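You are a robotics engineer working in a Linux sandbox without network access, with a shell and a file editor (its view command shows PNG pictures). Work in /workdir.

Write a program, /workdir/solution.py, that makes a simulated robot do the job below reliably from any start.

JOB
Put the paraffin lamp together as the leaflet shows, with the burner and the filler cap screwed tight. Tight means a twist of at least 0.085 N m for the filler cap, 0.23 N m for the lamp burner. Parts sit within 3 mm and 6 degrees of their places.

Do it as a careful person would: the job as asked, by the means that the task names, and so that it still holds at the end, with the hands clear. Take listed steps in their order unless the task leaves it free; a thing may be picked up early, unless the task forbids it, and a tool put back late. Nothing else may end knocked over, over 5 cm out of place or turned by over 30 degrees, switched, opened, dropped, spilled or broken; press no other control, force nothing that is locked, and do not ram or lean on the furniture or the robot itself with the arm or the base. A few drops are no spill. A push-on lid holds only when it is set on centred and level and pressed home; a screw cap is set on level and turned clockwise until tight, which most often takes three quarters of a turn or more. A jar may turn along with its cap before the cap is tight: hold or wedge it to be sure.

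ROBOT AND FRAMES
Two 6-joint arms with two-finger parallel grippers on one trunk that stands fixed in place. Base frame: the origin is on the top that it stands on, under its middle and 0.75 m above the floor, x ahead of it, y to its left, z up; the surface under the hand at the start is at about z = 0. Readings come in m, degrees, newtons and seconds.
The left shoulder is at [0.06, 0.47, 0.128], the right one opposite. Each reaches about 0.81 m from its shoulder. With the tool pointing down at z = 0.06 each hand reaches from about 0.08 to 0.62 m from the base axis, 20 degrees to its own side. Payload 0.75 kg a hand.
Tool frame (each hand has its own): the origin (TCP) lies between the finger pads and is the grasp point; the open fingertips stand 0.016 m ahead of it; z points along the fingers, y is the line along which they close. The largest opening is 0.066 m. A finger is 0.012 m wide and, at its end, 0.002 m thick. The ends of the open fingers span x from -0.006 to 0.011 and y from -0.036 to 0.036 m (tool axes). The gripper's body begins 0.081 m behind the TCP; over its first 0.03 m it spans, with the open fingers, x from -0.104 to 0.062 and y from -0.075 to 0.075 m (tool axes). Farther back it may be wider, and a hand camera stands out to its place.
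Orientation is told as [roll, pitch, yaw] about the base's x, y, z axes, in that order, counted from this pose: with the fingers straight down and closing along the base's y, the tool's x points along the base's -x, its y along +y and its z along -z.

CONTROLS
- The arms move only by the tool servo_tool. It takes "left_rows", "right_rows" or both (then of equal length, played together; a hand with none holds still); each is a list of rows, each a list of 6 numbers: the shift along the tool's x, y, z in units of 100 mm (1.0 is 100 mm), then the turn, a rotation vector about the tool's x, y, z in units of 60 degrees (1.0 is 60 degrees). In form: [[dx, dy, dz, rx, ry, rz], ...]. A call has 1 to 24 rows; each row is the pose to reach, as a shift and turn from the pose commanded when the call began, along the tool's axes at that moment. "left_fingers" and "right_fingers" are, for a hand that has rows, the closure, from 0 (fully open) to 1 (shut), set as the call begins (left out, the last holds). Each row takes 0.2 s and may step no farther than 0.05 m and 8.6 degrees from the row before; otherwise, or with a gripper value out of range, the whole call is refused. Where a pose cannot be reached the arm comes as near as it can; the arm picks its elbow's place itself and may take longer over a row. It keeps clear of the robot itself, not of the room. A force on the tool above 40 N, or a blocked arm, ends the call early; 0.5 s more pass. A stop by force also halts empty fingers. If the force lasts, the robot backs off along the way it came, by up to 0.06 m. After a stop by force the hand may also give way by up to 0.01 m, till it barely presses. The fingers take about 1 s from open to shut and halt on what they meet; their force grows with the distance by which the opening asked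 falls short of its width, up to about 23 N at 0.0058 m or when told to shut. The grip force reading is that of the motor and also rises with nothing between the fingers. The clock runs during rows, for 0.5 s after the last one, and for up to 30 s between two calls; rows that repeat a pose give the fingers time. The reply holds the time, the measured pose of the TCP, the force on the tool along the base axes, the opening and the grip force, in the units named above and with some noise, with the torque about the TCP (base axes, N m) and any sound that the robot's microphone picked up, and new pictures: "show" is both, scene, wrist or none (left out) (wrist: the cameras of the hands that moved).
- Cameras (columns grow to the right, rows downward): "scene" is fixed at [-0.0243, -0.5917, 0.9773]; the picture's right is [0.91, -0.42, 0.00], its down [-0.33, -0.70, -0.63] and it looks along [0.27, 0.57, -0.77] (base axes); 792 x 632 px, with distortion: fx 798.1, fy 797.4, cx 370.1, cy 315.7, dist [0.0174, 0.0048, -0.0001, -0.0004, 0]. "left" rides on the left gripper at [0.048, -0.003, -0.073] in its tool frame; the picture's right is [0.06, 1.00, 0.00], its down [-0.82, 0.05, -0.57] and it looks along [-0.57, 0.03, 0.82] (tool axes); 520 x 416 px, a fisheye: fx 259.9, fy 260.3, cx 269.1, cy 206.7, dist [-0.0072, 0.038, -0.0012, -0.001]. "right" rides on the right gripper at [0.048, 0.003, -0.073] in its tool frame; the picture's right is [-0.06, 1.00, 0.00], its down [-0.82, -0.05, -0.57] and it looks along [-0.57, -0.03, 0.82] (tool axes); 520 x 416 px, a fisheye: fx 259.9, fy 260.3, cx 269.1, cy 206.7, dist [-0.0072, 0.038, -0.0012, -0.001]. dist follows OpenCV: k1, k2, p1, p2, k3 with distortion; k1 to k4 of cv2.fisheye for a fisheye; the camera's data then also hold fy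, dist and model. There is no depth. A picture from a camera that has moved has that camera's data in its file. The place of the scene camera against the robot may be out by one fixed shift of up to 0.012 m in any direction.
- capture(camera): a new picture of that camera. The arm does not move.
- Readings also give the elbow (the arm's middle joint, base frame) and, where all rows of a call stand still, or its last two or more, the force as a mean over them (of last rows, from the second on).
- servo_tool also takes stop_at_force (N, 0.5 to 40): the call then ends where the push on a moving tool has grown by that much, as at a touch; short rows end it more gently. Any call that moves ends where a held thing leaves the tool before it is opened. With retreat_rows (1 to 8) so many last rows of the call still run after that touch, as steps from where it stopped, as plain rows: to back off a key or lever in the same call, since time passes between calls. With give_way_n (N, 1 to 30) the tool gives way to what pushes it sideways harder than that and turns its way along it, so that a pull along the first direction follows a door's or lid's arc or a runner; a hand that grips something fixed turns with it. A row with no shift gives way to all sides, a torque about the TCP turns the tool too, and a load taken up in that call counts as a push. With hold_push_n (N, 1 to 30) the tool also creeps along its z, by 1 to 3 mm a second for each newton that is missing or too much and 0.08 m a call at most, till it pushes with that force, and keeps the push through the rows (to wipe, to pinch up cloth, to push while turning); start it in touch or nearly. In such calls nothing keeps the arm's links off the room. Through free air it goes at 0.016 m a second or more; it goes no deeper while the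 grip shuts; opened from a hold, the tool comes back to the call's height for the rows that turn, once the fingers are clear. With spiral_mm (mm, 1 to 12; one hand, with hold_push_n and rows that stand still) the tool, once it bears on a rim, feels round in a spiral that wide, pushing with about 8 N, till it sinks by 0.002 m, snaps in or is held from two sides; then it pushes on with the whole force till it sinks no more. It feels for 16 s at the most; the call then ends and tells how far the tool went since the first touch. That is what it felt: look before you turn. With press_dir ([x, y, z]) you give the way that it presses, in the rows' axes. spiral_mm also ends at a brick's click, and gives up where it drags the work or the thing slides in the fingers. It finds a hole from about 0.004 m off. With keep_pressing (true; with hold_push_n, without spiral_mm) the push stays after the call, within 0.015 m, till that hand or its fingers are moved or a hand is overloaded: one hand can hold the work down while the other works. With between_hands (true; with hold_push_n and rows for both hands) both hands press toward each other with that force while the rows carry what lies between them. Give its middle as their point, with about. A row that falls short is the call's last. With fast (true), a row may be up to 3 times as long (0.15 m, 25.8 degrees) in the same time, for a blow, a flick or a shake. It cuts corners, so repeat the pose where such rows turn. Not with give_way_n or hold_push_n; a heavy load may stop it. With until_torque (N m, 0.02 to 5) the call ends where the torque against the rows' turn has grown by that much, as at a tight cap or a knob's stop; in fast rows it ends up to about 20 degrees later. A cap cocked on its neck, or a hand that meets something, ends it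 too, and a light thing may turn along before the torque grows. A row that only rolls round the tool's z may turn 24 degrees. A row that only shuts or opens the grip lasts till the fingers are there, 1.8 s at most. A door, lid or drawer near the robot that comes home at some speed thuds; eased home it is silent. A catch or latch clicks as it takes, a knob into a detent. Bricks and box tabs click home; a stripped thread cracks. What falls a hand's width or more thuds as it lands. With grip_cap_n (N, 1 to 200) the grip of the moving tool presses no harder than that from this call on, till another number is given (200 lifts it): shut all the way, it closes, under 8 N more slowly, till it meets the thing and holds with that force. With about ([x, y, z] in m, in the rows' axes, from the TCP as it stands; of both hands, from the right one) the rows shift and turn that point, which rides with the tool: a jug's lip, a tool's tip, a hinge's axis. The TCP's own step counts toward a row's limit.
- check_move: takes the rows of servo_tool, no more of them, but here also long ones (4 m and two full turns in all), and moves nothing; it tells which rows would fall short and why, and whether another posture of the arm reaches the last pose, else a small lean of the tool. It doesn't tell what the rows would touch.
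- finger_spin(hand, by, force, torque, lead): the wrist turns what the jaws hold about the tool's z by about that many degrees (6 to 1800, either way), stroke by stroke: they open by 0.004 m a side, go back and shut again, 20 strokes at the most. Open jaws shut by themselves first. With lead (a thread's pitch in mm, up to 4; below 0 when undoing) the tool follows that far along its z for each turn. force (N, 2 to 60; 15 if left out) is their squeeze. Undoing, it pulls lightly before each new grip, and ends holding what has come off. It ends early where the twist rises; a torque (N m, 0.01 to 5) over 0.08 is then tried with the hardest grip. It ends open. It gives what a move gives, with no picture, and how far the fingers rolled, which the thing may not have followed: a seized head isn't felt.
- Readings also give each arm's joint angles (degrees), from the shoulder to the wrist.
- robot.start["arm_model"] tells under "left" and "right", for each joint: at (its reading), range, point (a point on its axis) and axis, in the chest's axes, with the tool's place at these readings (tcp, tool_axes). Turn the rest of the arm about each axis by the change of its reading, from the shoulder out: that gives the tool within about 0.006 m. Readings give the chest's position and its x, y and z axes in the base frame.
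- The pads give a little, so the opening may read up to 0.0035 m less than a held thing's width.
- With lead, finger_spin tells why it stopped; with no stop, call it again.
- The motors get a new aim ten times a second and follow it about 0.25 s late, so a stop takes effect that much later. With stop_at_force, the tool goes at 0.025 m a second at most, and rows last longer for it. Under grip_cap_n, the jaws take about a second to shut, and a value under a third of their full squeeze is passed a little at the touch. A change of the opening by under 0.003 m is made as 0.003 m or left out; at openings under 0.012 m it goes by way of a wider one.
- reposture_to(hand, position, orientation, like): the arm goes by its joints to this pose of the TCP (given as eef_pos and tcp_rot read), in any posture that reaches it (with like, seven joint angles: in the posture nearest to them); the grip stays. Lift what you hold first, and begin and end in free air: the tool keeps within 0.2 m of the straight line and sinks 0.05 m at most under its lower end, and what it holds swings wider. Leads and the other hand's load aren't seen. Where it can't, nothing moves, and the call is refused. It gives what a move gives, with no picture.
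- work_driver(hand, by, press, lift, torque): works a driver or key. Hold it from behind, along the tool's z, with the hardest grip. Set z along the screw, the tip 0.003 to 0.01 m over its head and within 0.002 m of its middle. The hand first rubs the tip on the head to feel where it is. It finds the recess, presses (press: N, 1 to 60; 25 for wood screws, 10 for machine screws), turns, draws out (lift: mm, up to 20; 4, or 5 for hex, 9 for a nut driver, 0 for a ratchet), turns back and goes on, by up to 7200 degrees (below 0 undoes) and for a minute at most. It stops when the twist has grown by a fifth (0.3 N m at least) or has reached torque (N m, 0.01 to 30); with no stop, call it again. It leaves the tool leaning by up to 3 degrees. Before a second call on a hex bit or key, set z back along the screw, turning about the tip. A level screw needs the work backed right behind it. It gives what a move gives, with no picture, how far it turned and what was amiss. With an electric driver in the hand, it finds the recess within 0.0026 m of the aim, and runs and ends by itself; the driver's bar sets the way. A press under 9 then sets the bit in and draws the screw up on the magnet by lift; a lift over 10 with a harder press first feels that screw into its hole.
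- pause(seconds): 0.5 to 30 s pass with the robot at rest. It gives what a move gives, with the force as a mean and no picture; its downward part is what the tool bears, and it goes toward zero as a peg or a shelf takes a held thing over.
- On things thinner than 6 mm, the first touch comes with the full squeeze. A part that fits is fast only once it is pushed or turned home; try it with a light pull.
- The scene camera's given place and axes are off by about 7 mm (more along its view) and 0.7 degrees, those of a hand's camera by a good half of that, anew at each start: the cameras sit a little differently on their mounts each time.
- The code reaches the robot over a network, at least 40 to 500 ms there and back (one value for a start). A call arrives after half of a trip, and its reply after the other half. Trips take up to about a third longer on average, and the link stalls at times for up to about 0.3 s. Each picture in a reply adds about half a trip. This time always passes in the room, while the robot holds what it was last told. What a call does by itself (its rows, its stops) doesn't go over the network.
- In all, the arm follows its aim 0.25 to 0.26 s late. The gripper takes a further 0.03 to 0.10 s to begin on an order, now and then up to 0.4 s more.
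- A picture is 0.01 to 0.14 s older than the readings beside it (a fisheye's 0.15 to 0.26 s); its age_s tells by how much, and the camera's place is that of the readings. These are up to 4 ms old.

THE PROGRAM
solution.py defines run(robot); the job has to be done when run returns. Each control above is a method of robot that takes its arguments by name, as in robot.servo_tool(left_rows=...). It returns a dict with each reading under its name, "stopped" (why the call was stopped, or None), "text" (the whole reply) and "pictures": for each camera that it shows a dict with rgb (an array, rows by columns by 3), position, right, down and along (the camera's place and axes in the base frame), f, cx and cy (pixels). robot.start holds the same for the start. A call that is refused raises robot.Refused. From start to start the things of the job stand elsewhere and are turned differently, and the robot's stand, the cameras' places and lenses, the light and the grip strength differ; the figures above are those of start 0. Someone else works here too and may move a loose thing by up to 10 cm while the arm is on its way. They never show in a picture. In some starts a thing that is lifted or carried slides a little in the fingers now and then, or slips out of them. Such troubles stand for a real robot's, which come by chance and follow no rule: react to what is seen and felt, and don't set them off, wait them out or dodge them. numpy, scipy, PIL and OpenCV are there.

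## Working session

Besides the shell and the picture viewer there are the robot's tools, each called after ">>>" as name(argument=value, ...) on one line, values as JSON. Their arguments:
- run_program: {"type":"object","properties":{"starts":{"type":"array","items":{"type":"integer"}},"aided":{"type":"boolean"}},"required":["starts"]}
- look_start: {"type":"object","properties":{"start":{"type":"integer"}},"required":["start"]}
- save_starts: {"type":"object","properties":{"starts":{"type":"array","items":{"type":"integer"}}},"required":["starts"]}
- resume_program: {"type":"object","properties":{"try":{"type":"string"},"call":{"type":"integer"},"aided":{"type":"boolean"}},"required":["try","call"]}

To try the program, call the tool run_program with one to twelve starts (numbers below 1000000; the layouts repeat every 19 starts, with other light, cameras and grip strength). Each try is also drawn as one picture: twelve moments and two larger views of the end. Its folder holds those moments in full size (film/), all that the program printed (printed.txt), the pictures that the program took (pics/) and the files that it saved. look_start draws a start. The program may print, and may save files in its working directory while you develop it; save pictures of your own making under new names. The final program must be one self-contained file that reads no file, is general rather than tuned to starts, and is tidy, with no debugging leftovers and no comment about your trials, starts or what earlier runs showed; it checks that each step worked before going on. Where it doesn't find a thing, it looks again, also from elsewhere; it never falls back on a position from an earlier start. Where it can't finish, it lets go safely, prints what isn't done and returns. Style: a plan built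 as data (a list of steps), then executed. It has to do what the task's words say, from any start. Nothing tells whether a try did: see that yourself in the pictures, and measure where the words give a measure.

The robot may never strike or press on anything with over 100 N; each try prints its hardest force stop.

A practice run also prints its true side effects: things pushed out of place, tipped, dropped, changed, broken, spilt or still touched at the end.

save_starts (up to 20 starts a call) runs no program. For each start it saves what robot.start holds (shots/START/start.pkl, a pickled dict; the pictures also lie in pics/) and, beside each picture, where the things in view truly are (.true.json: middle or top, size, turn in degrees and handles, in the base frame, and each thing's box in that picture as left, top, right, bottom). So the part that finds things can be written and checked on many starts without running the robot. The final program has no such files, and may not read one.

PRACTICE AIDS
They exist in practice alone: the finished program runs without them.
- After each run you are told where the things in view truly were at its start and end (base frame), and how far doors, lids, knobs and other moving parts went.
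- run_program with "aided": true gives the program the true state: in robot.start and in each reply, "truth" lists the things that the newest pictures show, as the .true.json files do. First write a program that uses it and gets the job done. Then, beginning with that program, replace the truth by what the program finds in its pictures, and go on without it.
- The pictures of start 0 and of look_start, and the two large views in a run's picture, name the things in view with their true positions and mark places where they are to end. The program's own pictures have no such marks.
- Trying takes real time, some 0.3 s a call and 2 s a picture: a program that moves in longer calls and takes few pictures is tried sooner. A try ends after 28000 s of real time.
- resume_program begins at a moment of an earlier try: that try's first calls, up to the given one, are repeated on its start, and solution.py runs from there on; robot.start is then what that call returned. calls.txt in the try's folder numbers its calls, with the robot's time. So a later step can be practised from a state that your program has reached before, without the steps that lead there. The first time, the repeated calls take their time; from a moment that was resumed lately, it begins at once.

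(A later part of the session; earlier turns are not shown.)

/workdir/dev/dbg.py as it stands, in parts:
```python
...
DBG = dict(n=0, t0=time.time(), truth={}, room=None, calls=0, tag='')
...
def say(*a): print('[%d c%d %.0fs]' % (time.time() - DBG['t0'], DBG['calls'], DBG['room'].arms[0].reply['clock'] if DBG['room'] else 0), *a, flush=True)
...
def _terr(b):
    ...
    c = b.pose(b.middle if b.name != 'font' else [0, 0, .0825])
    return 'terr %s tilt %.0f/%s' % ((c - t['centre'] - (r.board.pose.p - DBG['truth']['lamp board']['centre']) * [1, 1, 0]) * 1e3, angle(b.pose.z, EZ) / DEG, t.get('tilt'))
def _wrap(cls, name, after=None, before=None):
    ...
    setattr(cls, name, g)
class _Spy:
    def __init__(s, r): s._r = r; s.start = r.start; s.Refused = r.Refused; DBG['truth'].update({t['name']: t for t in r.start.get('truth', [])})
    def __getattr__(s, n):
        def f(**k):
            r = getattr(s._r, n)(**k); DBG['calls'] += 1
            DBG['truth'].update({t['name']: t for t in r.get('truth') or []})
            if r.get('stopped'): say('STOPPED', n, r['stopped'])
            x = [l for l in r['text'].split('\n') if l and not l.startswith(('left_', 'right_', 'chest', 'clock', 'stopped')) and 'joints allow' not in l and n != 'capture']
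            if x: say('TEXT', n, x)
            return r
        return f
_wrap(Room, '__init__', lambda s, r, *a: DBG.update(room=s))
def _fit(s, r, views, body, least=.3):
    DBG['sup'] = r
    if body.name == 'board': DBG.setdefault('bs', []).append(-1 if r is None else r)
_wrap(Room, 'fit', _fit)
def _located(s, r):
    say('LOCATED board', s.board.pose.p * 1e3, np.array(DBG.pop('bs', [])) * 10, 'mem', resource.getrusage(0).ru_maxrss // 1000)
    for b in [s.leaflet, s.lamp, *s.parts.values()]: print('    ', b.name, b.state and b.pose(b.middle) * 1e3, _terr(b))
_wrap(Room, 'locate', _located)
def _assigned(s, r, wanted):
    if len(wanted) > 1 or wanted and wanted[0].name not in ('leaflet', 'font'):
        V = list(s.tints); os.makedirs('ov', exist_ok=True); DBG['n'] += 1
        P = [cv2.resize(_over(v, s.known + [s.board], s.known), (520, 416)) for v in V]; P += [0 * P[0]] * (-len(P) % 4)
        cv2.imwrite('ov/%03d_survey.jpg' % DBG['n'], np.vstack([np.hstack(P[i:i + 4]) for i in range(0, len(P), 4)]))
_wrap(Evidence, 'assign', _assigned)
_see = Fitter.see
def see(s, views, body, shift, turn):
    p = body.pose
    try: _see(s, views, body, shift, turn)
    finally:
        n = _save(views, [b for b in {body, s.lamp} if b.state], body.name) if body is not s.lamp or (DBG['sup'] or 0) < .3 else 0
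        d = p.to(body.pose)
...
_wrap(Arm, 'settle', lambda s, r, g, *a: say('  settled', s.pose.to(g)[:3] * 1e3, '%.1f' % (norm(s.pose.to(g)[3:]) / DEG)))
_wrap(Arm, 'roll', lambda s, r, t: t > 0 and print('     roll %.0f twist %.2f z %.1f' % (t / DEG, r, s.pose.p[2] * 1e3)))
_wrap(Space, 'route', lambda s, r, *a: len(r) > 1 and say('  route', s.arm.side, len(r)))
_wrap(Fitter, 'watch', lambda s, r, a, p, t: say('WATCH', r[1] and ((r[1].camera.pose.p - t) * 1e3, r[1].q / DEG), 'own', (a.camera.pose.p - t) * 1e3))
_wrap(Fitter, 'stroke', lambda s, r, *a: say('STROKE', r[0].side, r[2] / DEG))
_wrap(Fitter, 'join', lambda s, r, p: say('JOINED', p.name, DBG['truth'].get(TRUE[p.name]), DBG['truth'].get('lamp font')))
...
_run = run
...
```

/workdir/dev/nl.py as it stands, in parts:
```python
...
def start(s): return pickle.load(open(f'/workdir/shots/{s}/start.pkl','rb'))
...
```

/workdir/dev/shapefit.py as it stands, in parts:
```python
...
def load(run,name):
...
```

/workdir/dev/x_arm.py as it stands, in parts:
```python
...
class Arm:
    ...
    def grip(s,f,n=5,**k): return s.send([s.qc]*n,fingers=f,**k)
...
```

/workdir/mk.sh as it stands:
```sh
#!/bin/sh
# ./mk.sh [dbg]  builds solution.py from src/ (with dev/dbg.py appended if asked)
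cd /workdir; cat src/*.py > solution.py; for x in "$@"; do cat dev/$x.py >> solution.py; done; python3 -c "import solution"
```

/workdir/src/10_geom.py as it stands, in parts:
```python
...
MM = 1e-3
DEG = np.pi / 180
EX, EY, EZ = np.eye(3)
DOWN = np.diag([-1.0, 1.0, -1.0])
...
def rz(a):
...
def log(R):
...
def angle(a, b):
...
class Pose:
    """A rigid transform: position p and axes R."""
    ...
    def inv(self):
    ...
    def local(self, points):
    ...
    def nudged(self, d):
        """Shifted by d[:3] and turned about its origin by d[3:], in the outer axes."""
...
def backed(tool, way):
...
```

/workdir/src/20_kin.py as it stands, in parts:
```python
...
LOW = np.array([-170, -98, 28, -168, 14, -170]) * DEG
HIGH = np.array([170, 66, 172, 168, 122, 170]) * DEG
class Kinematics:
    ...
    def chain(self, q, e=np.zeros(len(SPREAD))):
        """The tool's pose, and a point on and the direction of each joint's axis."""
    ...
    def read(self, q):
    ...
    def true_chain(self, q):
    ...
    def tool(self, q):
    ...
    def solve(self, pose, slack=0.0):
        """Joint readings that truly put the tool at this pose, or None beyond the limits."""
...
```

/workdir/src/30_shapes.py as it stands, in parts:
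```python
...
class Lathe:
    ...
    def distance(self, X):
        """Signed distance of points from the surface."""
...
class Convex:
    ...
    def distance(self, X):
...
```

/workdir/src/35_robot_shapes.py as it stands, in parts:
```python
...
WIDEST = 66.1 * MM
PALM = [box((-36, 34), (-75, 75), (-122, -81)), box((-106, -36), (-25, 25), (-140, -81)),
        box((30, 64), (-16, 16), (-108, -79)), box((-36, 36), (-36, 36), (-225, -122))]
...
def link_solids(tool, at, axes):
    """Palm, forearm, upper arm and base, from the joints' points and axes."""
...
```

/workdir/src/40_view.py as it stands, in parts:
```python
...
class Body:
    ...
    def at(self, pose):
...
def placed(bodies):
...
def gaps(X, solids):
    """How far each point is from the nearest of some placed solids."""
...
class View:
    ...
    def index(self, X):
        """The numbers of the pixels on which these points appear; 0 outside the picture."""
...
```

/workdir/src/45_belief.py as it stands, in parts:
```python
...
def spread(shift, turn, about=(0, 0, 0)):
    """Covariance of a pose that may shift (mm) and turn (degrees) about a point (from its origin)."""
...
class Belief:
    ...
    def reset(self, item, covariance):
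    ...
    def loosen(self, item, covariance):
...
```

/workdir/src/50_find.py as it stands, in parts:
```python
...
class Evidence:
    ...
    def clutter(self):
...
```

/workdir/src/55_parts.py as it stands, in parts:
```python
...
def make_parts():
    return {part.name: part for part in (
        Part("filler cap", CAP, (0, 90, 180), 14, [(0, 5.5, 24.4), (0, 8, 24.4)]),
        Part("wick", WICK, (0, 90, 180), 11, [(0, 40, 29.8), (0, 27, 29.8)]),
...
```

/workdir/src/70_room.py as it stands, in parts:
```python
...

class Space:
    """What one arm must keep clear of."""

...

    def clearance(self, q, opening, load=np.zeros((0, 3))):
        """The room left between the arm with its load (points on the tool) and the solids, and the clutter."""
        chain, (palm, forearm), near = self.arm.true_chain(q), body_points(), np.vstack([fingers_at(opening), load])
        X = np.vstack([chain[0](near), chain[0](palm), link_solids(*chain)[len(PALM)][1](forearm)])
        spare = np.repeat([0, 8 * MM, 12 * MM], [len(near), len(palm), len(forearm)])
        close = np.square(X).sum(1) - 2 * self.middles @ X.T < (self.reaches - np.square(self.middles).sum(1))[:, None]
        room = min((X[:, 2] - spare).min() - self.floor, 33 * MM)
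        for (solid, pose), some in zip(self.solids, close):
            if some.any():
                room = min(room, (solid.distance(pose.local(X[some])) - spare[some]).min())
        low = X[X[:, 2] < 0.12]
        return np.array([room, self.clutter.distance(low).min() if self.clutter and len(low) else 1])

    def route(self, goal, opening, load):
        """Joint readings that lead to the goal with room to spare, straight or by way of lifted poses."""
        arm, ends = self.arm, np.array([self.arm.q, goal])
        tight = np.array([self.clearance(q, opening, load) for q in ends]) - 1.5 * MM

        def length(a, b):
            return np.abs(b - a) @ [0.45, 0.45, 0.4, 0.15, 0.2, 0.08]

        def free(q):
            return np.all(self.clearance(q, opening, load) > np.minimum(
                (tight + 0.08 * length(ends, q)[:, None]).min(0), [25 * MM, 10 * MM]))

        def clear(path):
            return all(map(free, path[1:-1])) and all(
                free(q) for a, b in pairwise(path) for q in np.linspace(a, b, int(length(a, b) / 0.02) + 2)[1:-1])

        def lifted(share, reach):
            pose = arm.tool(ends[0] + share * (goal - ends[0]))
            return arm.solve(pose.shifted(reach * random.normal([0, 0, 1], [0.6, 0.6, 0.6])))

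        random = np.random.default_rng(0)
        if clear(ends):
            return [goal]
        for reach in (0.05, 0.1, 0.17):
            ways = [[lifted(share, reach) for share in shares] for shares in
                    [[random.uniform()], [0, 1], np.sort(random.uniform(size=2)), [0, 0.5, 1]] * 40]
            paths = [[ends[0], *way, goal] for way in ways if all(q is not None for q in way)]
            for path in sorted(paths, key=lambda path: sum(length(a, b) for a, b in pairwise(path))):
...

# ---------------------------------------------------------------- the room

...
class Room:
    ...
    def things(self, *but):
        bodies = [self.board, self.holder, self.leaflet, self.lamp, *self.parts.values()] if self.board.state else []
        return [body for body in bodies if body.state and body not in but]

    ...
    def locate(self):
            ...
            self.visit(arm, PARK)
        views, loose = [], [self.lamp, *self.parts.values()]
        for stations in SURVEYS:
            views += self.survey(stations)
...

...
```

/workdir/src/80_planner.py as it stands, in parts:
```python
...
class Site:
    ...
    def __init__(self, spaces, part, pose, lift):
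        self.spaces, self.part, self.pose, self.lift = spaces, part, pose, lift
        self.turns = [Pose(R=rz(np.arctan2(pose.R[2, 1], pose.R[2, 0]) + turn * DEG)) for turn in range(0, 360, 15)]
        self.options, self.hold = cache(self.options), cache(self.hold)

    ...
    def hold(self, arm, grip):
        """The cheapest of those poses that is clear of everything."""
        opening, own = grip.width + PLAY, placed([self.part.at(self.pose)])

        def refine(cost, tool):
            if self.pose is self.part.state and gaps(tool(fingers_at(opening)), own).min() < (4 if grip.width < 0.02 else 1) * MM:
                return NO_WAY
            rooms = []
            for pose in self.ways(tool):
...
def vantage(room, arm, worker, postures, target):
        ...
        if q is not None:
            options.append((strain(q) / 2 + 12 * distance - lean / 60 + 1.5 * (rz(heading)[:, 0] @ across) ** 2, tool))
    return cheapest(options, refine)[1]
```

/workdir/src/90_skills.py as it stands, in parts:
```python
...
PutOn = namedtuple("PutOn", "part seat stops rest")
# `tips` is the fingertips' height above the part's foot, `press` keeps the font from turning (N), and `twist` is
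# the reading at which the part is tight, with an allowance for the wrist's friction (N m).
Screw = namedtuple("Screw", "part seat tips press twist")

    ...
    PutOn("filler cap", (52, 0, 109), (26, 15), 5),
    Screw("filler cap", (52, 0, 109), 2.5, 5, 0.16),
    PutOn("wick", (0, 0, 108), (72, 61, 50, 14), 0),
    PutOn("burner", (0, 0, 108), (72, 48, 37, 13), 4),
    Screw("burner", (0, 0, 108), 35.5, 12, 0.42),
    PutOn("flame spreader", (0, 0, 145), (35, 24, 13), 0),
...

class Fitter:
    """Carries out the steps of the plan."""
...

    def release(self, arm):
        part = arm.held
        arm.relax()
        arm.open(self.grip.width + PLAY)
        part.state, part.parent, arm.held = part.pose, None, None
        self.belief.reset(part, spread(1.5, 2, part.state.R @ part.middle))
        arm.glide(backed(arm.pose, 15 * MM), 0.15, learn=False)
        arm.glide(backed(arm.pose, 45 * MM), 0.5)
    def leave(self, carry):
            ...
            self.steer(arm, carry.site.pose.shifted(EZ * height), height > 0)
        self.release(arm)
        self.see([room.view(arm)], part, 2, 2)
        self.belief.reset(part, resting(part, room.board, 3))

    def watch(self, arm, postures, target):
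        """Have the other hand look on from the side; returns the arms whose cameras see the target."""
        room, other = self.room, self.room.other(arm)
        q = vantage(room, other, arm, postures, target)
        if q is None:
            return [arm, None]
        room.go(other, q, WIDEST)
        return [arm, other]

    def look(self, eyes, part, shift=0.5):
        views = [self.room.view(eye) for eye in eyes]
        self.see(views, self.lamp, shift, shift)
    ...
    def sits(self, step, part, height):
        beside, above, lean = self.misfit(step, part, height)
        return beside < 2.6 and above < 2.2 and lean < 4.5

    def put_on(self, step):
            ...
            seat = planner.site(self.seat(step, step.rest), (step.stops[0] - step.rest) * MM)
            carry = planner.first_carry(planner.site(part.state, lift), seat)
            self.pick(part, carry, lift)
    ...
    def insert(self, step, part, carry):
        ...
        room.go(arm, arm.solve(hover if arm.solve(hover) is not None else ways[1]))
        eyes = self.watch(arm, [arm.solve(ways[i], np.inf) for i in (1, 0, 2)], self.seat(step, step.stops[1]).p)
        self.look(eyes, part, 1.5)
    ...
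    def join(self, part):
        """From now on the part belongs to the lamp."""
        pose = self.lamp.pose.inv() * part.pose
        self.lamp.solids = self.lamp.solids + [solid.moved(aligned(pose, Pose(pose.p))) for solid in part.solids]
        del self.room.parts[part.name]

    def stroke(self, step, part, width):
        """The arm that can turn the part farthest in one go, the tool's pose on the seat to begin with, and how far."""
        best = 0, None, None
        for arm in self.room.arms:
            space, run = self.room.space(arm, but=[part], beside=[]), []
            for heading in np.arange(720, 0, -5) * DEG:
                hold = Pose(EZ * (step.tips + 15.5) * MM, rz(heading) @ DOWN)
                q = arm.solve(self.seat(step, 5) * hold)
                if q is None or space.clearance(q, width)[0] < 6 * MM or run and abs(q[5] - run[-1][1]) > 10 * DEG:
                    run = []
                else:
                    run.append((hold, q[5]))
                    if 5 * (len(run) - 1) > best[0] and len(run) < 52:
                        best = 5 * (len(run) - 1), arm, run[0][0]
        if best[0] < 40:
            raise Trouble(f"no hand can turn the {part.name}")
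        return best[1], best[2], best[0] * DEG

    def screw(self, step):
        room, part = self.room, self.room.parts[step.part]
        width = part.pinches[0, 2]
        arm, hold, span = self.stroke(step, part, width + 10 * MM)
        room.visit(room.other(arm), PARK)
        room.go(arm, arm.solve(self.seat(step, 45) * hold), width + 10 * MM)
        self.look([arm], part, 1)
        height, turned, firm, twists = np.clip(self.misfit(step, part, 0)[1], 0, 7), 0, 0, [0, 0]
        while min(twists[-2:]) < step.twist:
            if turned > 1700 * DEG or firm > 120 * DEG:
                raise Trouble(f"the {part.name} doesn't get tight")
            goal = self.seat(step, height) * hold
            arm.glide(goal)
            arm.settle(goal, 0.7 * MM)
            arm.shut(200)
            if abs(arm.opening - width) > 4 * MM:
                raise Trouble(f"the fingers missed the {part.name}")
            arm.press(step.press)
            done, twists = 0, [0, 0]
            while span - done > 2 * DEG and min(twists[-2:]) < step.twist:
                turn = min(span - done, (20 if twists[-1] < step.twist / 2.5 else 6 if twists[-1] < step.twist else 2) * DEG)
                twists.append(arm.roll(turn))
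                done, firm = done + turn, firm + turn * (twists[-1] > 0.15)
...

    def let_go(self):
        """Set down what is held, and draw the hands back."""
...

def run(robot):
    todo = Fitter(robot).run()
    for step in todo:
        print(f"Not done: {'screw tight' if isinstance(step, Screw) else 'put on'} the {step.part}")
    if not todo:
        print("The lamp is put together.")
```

```bash
cd /workdir && grep -v "roll " runs/019_start0/printed.txt | cut -c1-220 | head -150; ls runs/019_start0/ov
```

```text
[0 c2 2s] LET GO
[56 c28 73s] LOCATED board [328.1  93.2  -0. ] [7.6 8.8 7.  9.2 8.8 7.7 8.4 8.8 8.5] mem 590
     leaflet [626.6 324.3 135.4] terr [-2.5  3.1  2.4] tilt 1/0
     font [297.   92.4  96.3] terr [-1.1 -0.9  1.3] tilt 0/0
     filler cap [230.2 427.8  19.8] terr [-1.9  0.6  0.8] tilt 0/0
     wick [229.5 335.2  38.9] terr [-1.6 -0.  -0.1] tilt 0/0
     burner [260.8 -51.5  37.3] terr [ 0.7 -0.7  0.3] tilt 1/0
     flame spreader [ 390.9 -255.2   28.6] terr [ 1.7 -1.4 -1.4] tilt 0/0
     shade ring [435.  -86.3  26.7] terr [ 0.9 -0.5  0.7] tilt 1/0
     chimney [150.8 316.6  67.5] terr [-2.3 -0.6  0.5] tilt 1/0
     shade [387.3 363.7  53.2] terr [-0.8  0.5  1.2] tilt 0/0
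[63 c29 73s] plan filler cap
[63 c29 73s] CARRY filler cap left grip z 6 beta 0 direct 0.0 to seat q [ 14.3 -19.4 151.8   0.5  48.5   6.3] [61.1 28.  65.6  0.2 86.9  0.7]
[66 c32 106s]   see filler cap #2 sup 0.52 moved [ 0.1 -0.1 -0.1] 0.1 terr [-1.1  0.3  0.7] tilt 0/0
filler cap: the filler cap has moved
[69 c35 113s] LET GO
[107 c60 181s] LOCATED board [327.5  93.4  -0. ] [8.6 8.8 9.  8.6 9.2 9.3 9.3 9.3 8.5 9.  9.  9. ] mem 590
     leaflet [625.7 324.9 135.3] terr [-2.8  3.5  2.3] tilt 1/0
     font [296.4  92.4  96.7] terr [-1.1 -0.9  1.7] tilt 0/0
     filler cap [295.  382.1  20. ] terr [-1.5  0.8  1. ] tilt 0/0
     wick [228.9 335.2  39. ] terr [-1.6 -0.1  0. ] tilt 0/0
     burner [260.4 -51.2  37.5] terr [ 0.9 -0.5  0.5] tilt 1/0
     flame spreader [ 390.7 -254.7   28.8] terr [ 2.2 -1.  -1.2] tilt 0/0
     shade ring [434.3 -85.6  27.3] terr [0.8 0.  1.3] tilt 1/0
     chimney [150.3 316.5  68.1] terr [-2.2 -0.9  1.1] tilt 1/0
     shade [386.5 363.9  53.4] terr [-1.   0.6  1.4] tilt 0/0
[110 c61 181s] plan filler cap
[110 c61 181s] CARRY filler cap left grip z 6 beta 0 direct 0.0 to seat q [ 21.2  -5.6 137.9   0.1  48.5   4.7] [61.2 27.9 65.7  0.2 86.9 -5.4]
[113 c64 199s]   see filler cap #4 sup 0.53 moved [ 0.2 -0.3 -0.3] 0.1 terr [-1.2  0.3  0.7] tilt 0/0
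[116 c66 204s]   see filler cap #5 sup 0.49 moved [-0.9  0.2  0.7] 0.4 terr [-2.2  0.4  1.4] tilt 1/0
[117 c67 207s]   settled [-0.9 -0.2 -0.1] 0.3
[118 c68 210s]   shut left 24.400000000000002 12.2
[121 c70 214s]   see filler cap #6 sup 0.48 moved [-0.1 -0.1  1.2] 0.8 terr [-1.8 -0.1  1.5] tilt 1/0
[122 c70 214s]   route left 4
[132 c73 229s]   route right 3
[140 c76 246s] WATCH (array([-208.6,  -82.6,   50.8]), array([ 91.9,  11.8,  97. , -44.2,  61.7,  85.1])) own [-19.4  35.1 100.6]
[142 c78 246s]   see font #0 sup 0.62 moved [-1.2  1.1 -0.2] 0.5 terr [-2.7 -0.5  1.5] tilt 0/0
[142 c78 246s]   see filler cap #7 sup 0.44 moved [ 0.  -0.1 -0.4] 0.9 terr [-2.5 -0.7  2.5] tilt 1/1
[145 c81 249s]   see font #0 sup 0.59 moved [ 0.   0.1 -0. ] 0.0 terr [-2.7 -0.3  1.4] tilt 0/0
[145 c81 249s]   see filler cap #8 sup 0.49 moved [ 0.  -0.1 -0.2] 0.3 terr [-2.6 -1.1  2.4] tilt 1/1
[145 c81 249s]   misfit at 26 [ 0.6 -1.5  0.6] [0.6 0.2]
[148 c86 256s]   settled [ 0.1  0.  -0.6] 0.2
[150 c89 258s]   see font #0 sup 0.60 moved [ 0.2 -0.  -0. ] 0.0 terr [-2.6 -0.4  1.4] tilt 0/0
[150 c89 258s]   see filler cap #9 sup 0.52 moved [-0.1  0.   0. ] 0.3 terr [-2.4 -0.9  2.6] tilt 1/1
[150 c89 258s]   misfit at 15 [0.6 0.7 0.3] [-0.6  0.1]
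[154 c94 264s]   settled [0.2 0.1 1. ] 0.2
[157 c97 266s]   see font #0 sup 0.60 moved [-0.  -0.1  0. ] 0.0 terr [-2.6 -0.5  1.5] tilt 0/0
[157 c97 266s]   see filler cap #10 sup 0.49 moved [ 0.1 -0.1  0.5] 0.7 terr [-2.8 -0.9  2.5] tilt 1/0
[157 c97 266s]   misfit at 5 [ 0.4 -0.3  0.5] [ 0.4 -0.3]
[161 c103 275s]   see font #0 sup 0.63 moved [-0.2 -0.1 -0. ] 0.1 terr [-2.7 -0.5  1.4] tilt 0/0
[161 c103 275s]   see filler cap #11 sup 0.42 moved [ 0.  -0.3 -0.2] 3.3 terr [-2.7 -1.   2.4] tilt 3/0
[161 c103 275s]   misfit at 5 [ 0.8 -0.5  3.1] [ 0.8 -0.2]
[162 c103 275s] STROKE left 90.0
[162 c103 275s]   route right 4
[170 c109 296s]   see font #0 sup 0.64 moved [ 0.4  0.1 -0. ] 0.0 terr [-2.4 -0.4  1.4] tilt 0/0
[170 c109 296s]   see filler cap #12 sup 0.42 moved [0.1 0.3 1. ] 1.8 terr [-2.8 -0.6  3.4] tilt 5/0
[170 c109 296s]   misfit at 0 [0.6 5.5 4.3] [ 0.5 -0.3]
[171 c110 300s]   settled [ 0.3  0.2 -0.3] 0.1
[172 c111 302s]   shut left 23.8 22.6
[182 c121 316s]   settled [ 0.1  0.6 -0.1] 0.3
[183 c122 318s]   shut left 23.8 23.0
[194 c137 338s]   settled [ 0.2 -0.6 -0.4] 0.4
[195 c138 340s]   shut left 23.8 23.3
[205 c149 355s]   settled [-0.2 -0.2  0.5] 0.1
[206 c150 358s]   shut left 23.8 23.0
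[215 c161 373s]   settled [-0.4 -0.1 -0.2] 0.3
[216 c162 376s]   shut left 23.8 23.4
[226 c174 392s]   settled [-0.5 -0.1 -0. ] 0.1
[227 c175 394s]   shut left 23.8 22.5
[236 c185 408s]   settled [ 0.5 -0.3 -0.3] 0.3
[238 c186 411s]   shut left 23.8 22.9
[248 c197 426s]   settled [-0.4 -0.2  0.3] 0.1
[249 c198 428s]   shut left 23.8 23.0
[260 c211 445s]   settled [-0.2 -0.6  0.3] 0.2
[261 c212 448s]   shut left 23.8 23.1
filler cap: no free way for the right arm
[272 c218 458s] LET GO
[274 c220 465s]   route left 3
Traceback (most recent call last):
  File "solution.py", line 1960, in run
    _run(_Spy(robot)); say('END mem', resource.getrusage(0).ru_maxrss // 1000, 'cpu %.0f' % time.process_time())
    ~~~~^^^^^^^^^^^^^
  File "solution.py", line 1873, in run
    todo = Fitter(robot).run()
  File "solution.py", line 1856, in run
    room.locate()
    ~~~~~~~~~~~^^
  File "solution.py", line 1909, in g
    r = f(self, *a, **k)
  File "solution.py", line 1403, in locate
    views += self.survey(stations)
             ~~~~~~~~~~~^^^^^^^^^^
  File "solution.py", line 1379, in survey
    self.fit(views, self.board)
    ~~~~~~~~^^^^^^^^^^^^^^^^^^^
  File "solution.py", line 1909, in g
    r = f(self, *a, **k)
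  File "solution.py", line 1370, in fit
    return self.belief.fit(views, body, self.things(), least)
           ~~~~~~~~~~~~~~~^^^^^^^^^^^^^^^^^^^^^^^^^^^^^^^^^^^
  File "solution.py", line 766, in fit
    self.move(root @ z)
    ~~~~~~~~~^^^^^^^^^^
  File "solution.py", line 731, in move
    item.nudge(step[slot])
    ~~~~~~~~~~^^^^^^^^^^^^
  File "solution.py", line 479, in nudge
    self.state = self.state.nudged(step)
                 ^^^^^^^^^^^^^^^^^
AttributeError: 'NoneType' object has no attribute 'nudged'
001_survey.jpg
002_filler_cap.jpg
003_survey.jpg
004_filler_cap.jpg
005_filler_cap.jpg
006_filler_cap.jpg
007_filler_cap.jpg
008_filler_cap.jpg
009_filler_cap.jpg
010_filler_cap.jpg
011_filler_cap.jpg
012_filler_cap.jpg
013_survey.jpg
014_survey.jpg
```

View /workdir/runs/019_start0/ov/010_filler_cap.jpg

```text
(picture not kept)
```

View /workdir/runs/019_start0/film.png

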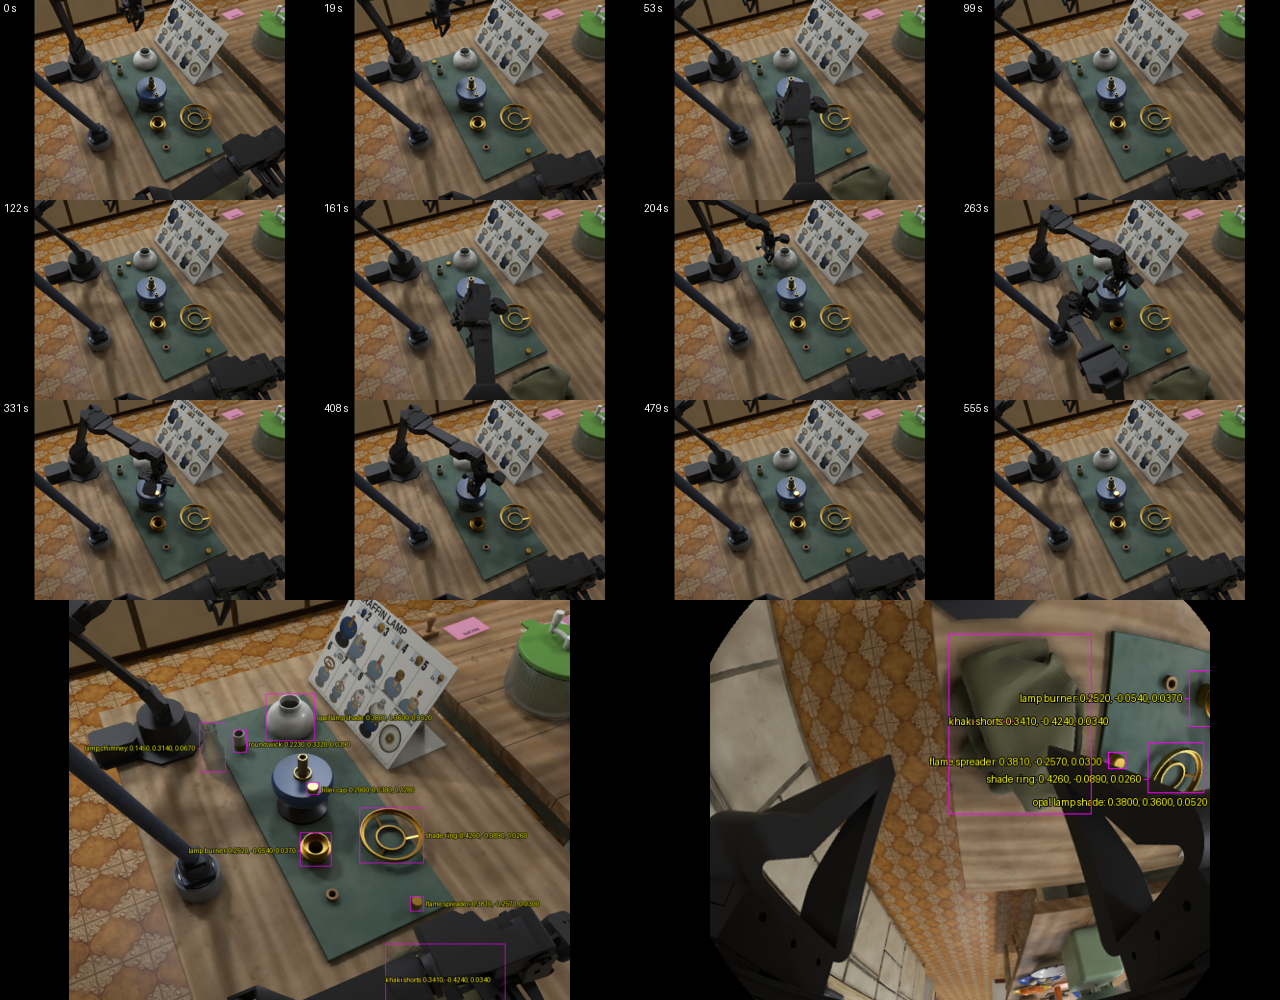

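```bash
cd /workdir && df -h . | tail -1 && du -sh runs && python3 - <<'E'
s=open('src/70_room.py').read()
a=s.index("    def clearance(self"); b=s.index("# ---------------------------------------------------------------- the room")
s=s[:a]+'''    def clearance(self, q, opening, load=np.zeros((0, 3))):
        """The room left between the arm with its load (points on the tool) and the solids, and the clutter."""
        chain, (palm, forearm), near = self.arm.true_chain(q), body_points(), np.vstack([fingers_at(opening), load])
        lower, upper = link_solids(*chain)[len(PALM):][:2]
        X = np.vstack([chain[0](near), chain[0](palm), lower[1](forearm)])
        spare = np.repeat([0, 8 * MM, 12 * MM], [len(near), len(palm), len(forearm)])
        close = np.square(X).sum(1) - 2 * self.middles @ X.T < (self.reaches - np.square(self.middles).sum(1))[:, None]
        room = min((X[:, 2] - spare).min() - self.floor, gaps(X[:-len(forearm):3], [upper]).min(), 33 * MM)
        for (solid, pose), some in zip(self.solids, close):
            if some.any():
                room = min(room, (solid.distance(pose.local(X[some])) - spare[some]).min())
        low = X[X[:, 2] < 0.12]
        return np.array([room, self.clutter.distance(low).min() if self.clutter and len(low) else 1])

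    def route(self, goal, opening, load):
        """Joint readings that lead to the goal with room to spare, from two trees that grow toward each other."""
        ends, random = np.array([self.arm.q, goal]), np.random.default_rng(0)
        tight = np.array([self.clearance(q, opening, load) for q in ends]) - 1.5 * MM

        def advance(a, b):
            for q in np.linspace(a, b, int(travel(a, b) / 0.02) + 2)[1:]:
                need = np.minimum((tight + 0.08 * travel(ends, q)[:, None]).min(0), [25 * MM, 10 * MM])
                if np.any(self.clearance(q, opening, load) < need):
                    return a
                a = q
            return b

        def shortened(path):
            for _ in range(50 * (len(path) > 2)):
                i, j = np.sort(random.choice(len(path) - 1, 2, replace=False))
                a, b = (path[k] + random.choice([k > i, random.uniform()]) * (path[k + 1] - path[k]) for k in (i, j))
                if advance(a, b) is b:
                    path = [*path[:i + 1], a, b, *path[j + 1:]]
            return [b for a, b in pairwise(path) if travel(a, b) > 1e-6]

        if advance(ends[0], goal) is goal:
            return [goal]
        trees = [[end] for end in ends[:, None]]
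        for count in range(2500):
            grown, other = trees[count % 2], trees[1 - count % 2]
            around = grown[random.integers(len(grown))][-1]
            aim = np.clip(random.normal(around, random.uniform(5, 45) * DEG), LOW, HIGH)
            for tree in (grown, other):
                path = tree[travel(np.array([path[-1] for path in tree]), aim).argmin()]
                aim = advance(path[-1], aim)
                if travel(path[-1], aim) == 0:
                    break
                tree.append(np.vstack([path, aim]))
            if travel(grown[-1][-1], other[-1][-1]) == 0:
                return shortened([*trees[0][-1], *trees[1][-1][-2::-1]])
        raise Trouble(f"no free way for the {self.arm.side} arm")


'''+s[b:]
s=s.replace('''class Space:''','''def travel(a, b):
    """About how far the hand moves between two postures."""
    return np.abs(b - a) @ [0.45, 0.45, 0.4, 0.15, 0.2, 0.08]


class Space:''')
s=s.replace('''        views, loose = [], [self.lamp, *self.parts.values()]
''','''        views, loose = [], [self.lamp, *(part for part in self.parts.values() if not part.parent)]
''')
s=s.replace('''        return [body for body in bodies if body.state and body not in but]''','''        return [body for body in bodies if body.state and (body.parent or body).state is not None and body not in but]''')
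open('src/70_room.py','w').write(s)

s=open('src/40_view.py').read()
s=s.replace("        self.state = self.state.nudged(step)","        self.state = self.state and self.state.nudged(step)")
open('src/40_view.py','w').write(s)

s=open('src/80_planner.py').read()
s=s.replace('''        opening, own = grip.width + PLAY, placed([self.part.at(self.pose)])
''','''        opening = grip.width + PLAY
''')
s=s.replace('''            if self.pose is self.part.state and gaps(tool(fingers_at(opening)), own).min() < (4 if grip.width < 0.02 else 1) * MM:
                return NO_WAY
''','''            if gaps(tool(fingers_at(opening)), self.spokes).min() < 4 * MM:
                return NO_WAY
''')
s=s.replace('''        self.spaces, self.part, self.pose, self.lift = spaces, part, pose, lift
''','''        self.spaces, self.pose, self.lift = spaces, pose, lift
        self.spokes = [(solid, part.pose) for solid in part.solids if not isinstance(solid, Lathe)]
''')
open('src/80_planner.py','w').write(s)
E
grep -n "beside=\[\]" src/*.py
```

```text
/dev/vda        252G  2.2G   80G   3% /
650M	runs
src/80_planner.py:84:        self.spaces = {arm: room.space(arm, but=[part], beside=[]) for arm in room.arms}
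src/90_skills.py:191:            space, run = self.room.space(arm, but=[part], beside=[]), []
```

```bash
cd /workdir && python3 - <<'E'
s=open('src/90_skills.py').read()
s=s.replace('''# `tips` is the fingertips' height above the part's foot, `press` keeps the font from turning (N), and `twist` is
# the reading at which the part is tight, with an allowance for the wrist's friction (N m).
''','''# `tips` is the fingertips' height above the part's foot, `press` keeps the font from turning (N), and `twist` is
# the least at which the part is tight (N m).
''')
s=s.replace("2.5, 5, 0.16)","2.5, 5, 0.085)").replace("35.5, 12, 0.42)","35.5, 12, 0.23)")
s=s.replace('''    def release(self, arm):
        part = arm.held
        arm.relax()
        arm.open(self.grip.width + PLAY)
        part.state, part.parent, arm.held = part.pose, None, None
        self.belief.reset(part, spread(1.5, 2, part.state.R @ part.middle))
''','''    def release(self, arm, onto=None):
        part = arm.held
        arm.relax()
        arm.open(self.grip.width + PLAY)
        part.state, part.parent, arm.held = (onto.pose.inv() if onto else Pose()) * part.pose, onto, None
        self.belief.reset(part, spread(1.2, 1.5, part.state.R @ part.middle))
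''')
a=s.index("    def watch(self"); b=s.index("    def look(self")
s=s[:a]+'''    def watch(self, arm, postures, target):
        """Have the other hand look on from the side, or else the scene camera; returns the eyes to use."""
        room, other = self.room, self.room.other(arm)
        q = vantage(room, other, arm, postures + [arm.q], target)
        if q is None:
            room.visit(other, PARK)
            return [arm, None]
        room.go(other, q, WIDEST)
        return [arm, other]

'''+s[b:]
s=s.replace('''        return beside < 2.6 and above < 2.2 and lean < 4.5''','''        return beside < 2.6 and above < 2.2 and lean < max(4.5, 0.11 / part.solids[0].size)''')
s=s.replace("planner.site(part.state, lift)","planner.site(part.pose, lift)")
s=s.replace('''        self.release(arm)
        self.look(eyes, part)
''','''        self.release(arm, self.lamp)
        self.look(eyes, part)
''')
s=s.replace('''        pose = self.lamp.pose.inv() * part.pose
        self.lamp.solids''','''        pose = part.state
        self.lamp.solids''')
a=s.index("    def stroke(self"); b=s.index("    def let_go(self")
s=s[:a]+'''    def stroke(self, step, part, width):
        """The arm that can turn the part farthest in one go, and the tool's poses on the seat, 5 degrees apart."""
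        best = None, []
        for arm in self.room.arms:
            space, holds, last = self.room.space(arm, but=[part], beside=[]), [], None
            for heading in np.arange(720, 0, -5) * DEG:
                hold = Pose(EZ * (step.tips + 15.5) * MM, rz(heading) @ DOWN)
                q = arm.solve(self.seat(step, 5) * hold)
                if q is None or space.clearance(q, width)[0] < 6 * MM or holds and travel(q, last) > 0.03:
                    holds = []
                else:
                    holds, last = holds + [hold], q
                    best = (arm, holds) if len(best[1]) < len(holds) < 52 else best
        if len(best[1]) < 9:
            raise Trouble(f"no hand can turn the {part.name}")
        return best

    def screw(self, step):
        room, part = self.room, self.room.parts[step.part]
        width = part.pinches[0, 2]
        arm, holds = self.stroke(step, part, width + 10 * MM)
        postures = [arm.solve(self.seat(step, 5) * hold) for hold in holds]
        eyes = self.watch(arm, [postures[0], postures[len(holds) // 2], *postures[::-4]], self.seat(step, 15).p)
        room.go(arm, arm.solve(self.seat(step, 45) * holds[0]), width + 10 * MM)
        gauge = Gauge(step.twist)
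        while not gauge.tight:
            self.look(eyes, part)
            if gauge.turned > 1700 * DEG:
                raise Trouble(f"the {part.name} doesn't get tight")
            goal = self.seat(step, np.clip(self.misfit(step, part, 0)[1], 0, 7)) * holds[0]
            arm.glide(goal)
            arm.settle(goal, 0.7 * MM)
            arm.shut(part.squeeze)
            if abs(arm.opening - width) > 4 * MM:
                raise Trouble(f"the fingers missed the {part.name}")
            arm.press(step.press)
            begun, end = gauge.turned, gauge.turned + 5 * DEG * (len(holds) - 1)
            while end - gauge.turned > 2 * DEG and not gauge.tight:
                turn = min(end - gauge.turned, gauge.stride)
                gauge.note(turn, arm.roll(turn))
            arm.relax()
            arm.open(width + 10 * MM)
            self.belief.loosen(part, spread([0.1, 0.1, 1], 0))
            if not gauge.tight:
                arm.roll(begun - gauge.turned)
        arm.glide(backed(arm.pose, 45 * MM), learn=False)
        self.look(eyes, part)
        if not self.sits(step, part, 0):
            raise Trouble(f"the {part.name} is stuck before its seat")
        self.join(part)

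'''+s[b:]
s=s.replace('''class Fitter:''','''class Gauge:
    """Follows the twist while a part is screwed on; the wrist's own friction is what it reads most of the time."""

    def __init__(self, need):
        self.need, self.readings, self.turned, self.firm = need, [], 0.0, 0.0
        self.stride, self.tight = 20 * DEG, False

    def note(self, turn, reading):
        self.readings.append(reading)
        twist = (np.array(self.readings[-2:]) - min(np.median(self.readings), 0.08)) / self.need
        self.turned += turn
        self.firm = self.firm + turn if twist.mean() > 1.2 else self.firm / 2
        self.tight = len(twist) > 1 and twist.min() > 1.65 or self.firm > 50 * DEG
        self.stride = (20 if twist[-1] < 0.7 else 6 if twist[-1] < 1.65 else 2) * DEG


class Fitter:''')
s=s.replace("[arm.solve(ways[i], np.inf) for i in (1, 0, 2)]","[arm.solve(ways[i]) for i in (1, 0, 2)]")
s=s.replace("        eyes = self.watch(arm, [arm.solve(ways[i]) for i in (1, 0, 2)], self.seat(step, step.stops[1]).p)","        eyes = self.watch(arm, [arm.solve(ways[i], 8 * DEG) for i in (1, 0, 2)], self.seat(step, step.stops[1]).p)")
open('src/90_skills.py','w').write(s)

s=open('src/55_parts.py').read()
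s=s.replace('CAP, (0, 90, 180), 14,','CAP, (0, 90, 180), 21,')
open('src/55_parts.py','w').write(s)

s=open('src/80_planner.py').read()
s=s.replace('''            options.append((strain(q) / 2 + 12 * distance - lean / 60 + 1.5 * (rz(heading)[:, 0] @ across) ** 2, tool))''','''            cost = strain(q) / 2 + travel(arm.q, q) / 4 + 12 * distance - lean / 60
            options.append((cost + 1.5 * (rz(heading)[:, 0] @ across) ** 2, tool))''')
open('src/80_planner.py','w').write(s)

s=open('dev/dbg.py').read()
a=s.index("class _Spy"); b=s.index("_wrap(Room, '__init__'")
s=s[:a]+'''class _Spy:
    """Logs all replies; with REPLAY=(folder, n) the first n replies come from that log."""
    def __init__(s, r):
        s._r = r; s.start = r.start; s.Refused = r.Refused; s.old = []
        if REPLAY:
            with open(REPLAY[0] + '/replies.pkl', 'rb') as f:
                s.start = pickle.load(f)
                try:
                    while len(s.old) < REPLAY[1]: s.old.append(f.tell()); pickle.load(f)
                except EOFError: pass
            s.f = open(REPLAY[0] + '/replies.pkl', 'rb')
        s.log = open('replies.pkl', 'wb'); pickle.dump(s.start, s.log)
        DBG['truth'].update({t['name']: t for t in s.start.get('truth') or []})
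    def __getattr__(s, n):
        def f(**k):
            if DBG['calls'] < len(s.old):
                s.f.seek(s.old[DBG['calls']]); n0, k0, r = pickle.load(s.f)
                if n0 != n or k0.keys() != k.keys(): say('DIVERGED', n0, n); raise SystemExit
            else:
                try: r = getattr(s._r, n)(**k)
                except s.Refused as e: r = str(e)
            DBG['calls'] += 1; pickle.dump((n, k, r), s.log); s.log.flush()
            if isinstance(r, str): raise s.Refused(r)
            DBG['truth'].update({t['name']: t for t in r.get('truth') or []})
            if r.get('stopped'): say('STOPPED', n, r['stopped'])
            x = [l for l in r['text'].split('\\n') if l and not l.startswith(('left_', 'right_', 'chest', 'clock', 'stopped')) and 'joints allow' not in l and n != 'capture']
            if x: say('TEXT', n, x)
            return r
        return f
REPLAY = None
'''+s[b:]
s=s.replace("say('STROKE', r[0].side, r[2] / DEG)","say('STROKE', r[0].side, 5 * len(r[1]) - 5)")
s=s.replace("angle(b.pose.z, EZ) / DEG, t.get('tilt'))","angle(b.pose.z, EZ) / DEG, '%s yaw %s' % (t.get('tilt'), t.get('yaw', t.get('turn'))))")
s=s.replace("""_wrap(Arm, 'roll', lambda s, r, t: t > 0 and print('     roll %.0f twist %.2f z %.1f' % (t / DEG, r, s.pose.p[2] * 1e3)))""","""_wrap(Arm, 'roll', lambda s, r, t: t > 0 and print(' %.0f:%.2f' % (t / DEG, r), end=''))""")
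s=s.replace("""def run(robot):
    _run(_Spy(robot)); say(""","""def run(robot):
    import sys
    out = sys.stdout; sys.stdout = open('log.txt', 'w')
    try: _run(_Spy(robot))
    finally:
        sys.stdout.flush(); sys.stdout = out
        print(''.join(l[:150] for l in open('log.txt') if not l.startswith(('[', ' '))))
    say(""")
open('dev/dbg.py','w').write(s)
E
./mk.sh dbg; python3 -c "
import pickle;s=pickle.load(open('runs/017_start0/log.pkl','rb'));print(type(s), len(s))
import json;print(open([f for f in __import__('glob').glob('shots/0/**/*.true.json',recursive=True)][0]).read()[:600])"
```

```text
<class 'list'> 8
{"time_s": 0.0, "things": [{"name": "round wick", "centre": [0.223, 0.332, 0.039], "size": [0.03, 0.03, 0.053], "yaw": 4.0, "tilt": 0, "foot_top_z": [0.012, 0.065], "box": [259, 205, 280, 240]}, {"name": "flame spreader", "centre": [0.381, -0.257, 0.03], "size": [0.024, 0.024, 0.035], "yaw": 115.0, "tilt": 0, "foot_top_z": [0.012, 0.047], "box": [539, 468, 560, 491]}, {"name": "shade ring", "centre": [0.426, -0.089, 0.026], "size": [0.141, 0.141, 0.028], "yaw": 64.0, "tilt": 0, "foot_top_z": [0.012, 0.04], "box": [459, 328, 560, 415]}, {"name": "lamp chimney", "centre": [0.145, 0.314, 0.067], 
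```

>>> run_program(starts=[0], aided=true)

```text
start 0: the program ran to its end; ended at 2068 s after 886 calls; force stops 0; side effects: none; picture: runs/020_start0/film.png
truly, at the start (base frame, m): round wick middle [0.223, 0.332, 0.039], turned 4.0 degrees; flame spreader middle [0.381, -0.257, 0.03], turned 115.0 degrees; shade ring middle [0.426, -0.089, 0.026], turned 64.0 degrees; lamp chimney middle [0.145, 0.314, 0.067], turned -162.0 degrees; opal lamp shade middle [0.38, 0.36, 0.052], turned -90.0 degrees; filler cap middle [0.224, 0.424, 0.019], turned 106.0 degrees; lamp burner middle [0.252, -0.054, 0.037], turned -79.0 degrees; khaki shorts middle [0.341, -0.424, 0.034], its own corners (two of the hem, then the upper outer ends) [[0.351, -0.378, 0.001], [0.222, -0.387, 0.001], [0.223, -0.491, 0.006], [0.371, -0.517, 0.002]], the middle of its top edge [0.265, -0.444, 0.001], 18% lying open; lamp font middle [0.29, 0.09, 0.095], turned -90.0 degrees; lamp board middle [0.32, 0.09, 0.012], turned -90.0 degrees; paraffin lamp leaflet middle [0.621, 0.318, 0.133], turned -87.0 degrees
truly, at the end (base frame, m): round wick middle [0.29, 0.09, 0.147], turned -35.0 degrees; flame spreader middle [0.29, 0.09, 0.175], turned -79.0 degrees; shade ring middle [0.29, 0.089, 0.168], turned 115.0 degrees; lamp chimney middle [0.289, 0.09, 0.221], turned -161.0 degrees; opal lamp shade middle [0.38, 0.36, 0.052], turned -90.0 degrees; filler cap middle [0.289, 0.038, 0.128], turned 73.0 degrees; lamp burner middle [0.289, 0.09, 0.145], turned -66.0 degrees; khaki shorts middle [0.341, -0.424, 0.034], its own corners (two of the hem, then the upper outer ends) [[0.351, -0.378, 0.001], [0.222, -0.387, 0.001], [0.223, -0.491, 0.006], [0.371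, -0.517, 0.002]], the middle of its top edge [0.265, -0.444, 0.001], 18% lying open
chimney: the chimney doesn't go in
no place to leave the chimney
chimney: the chimney or the font is not in sight
chimney: the chimney or the font is not in sight
chimney: the chimney or the font is not in sight
chimney: the chimney or the font is not in sight
chimney: the chimney or the font is not in sight
Not done: put on the chimney
Not done: put on the shade

[1311 c886 2068s] END mem 971 cpu 349
```

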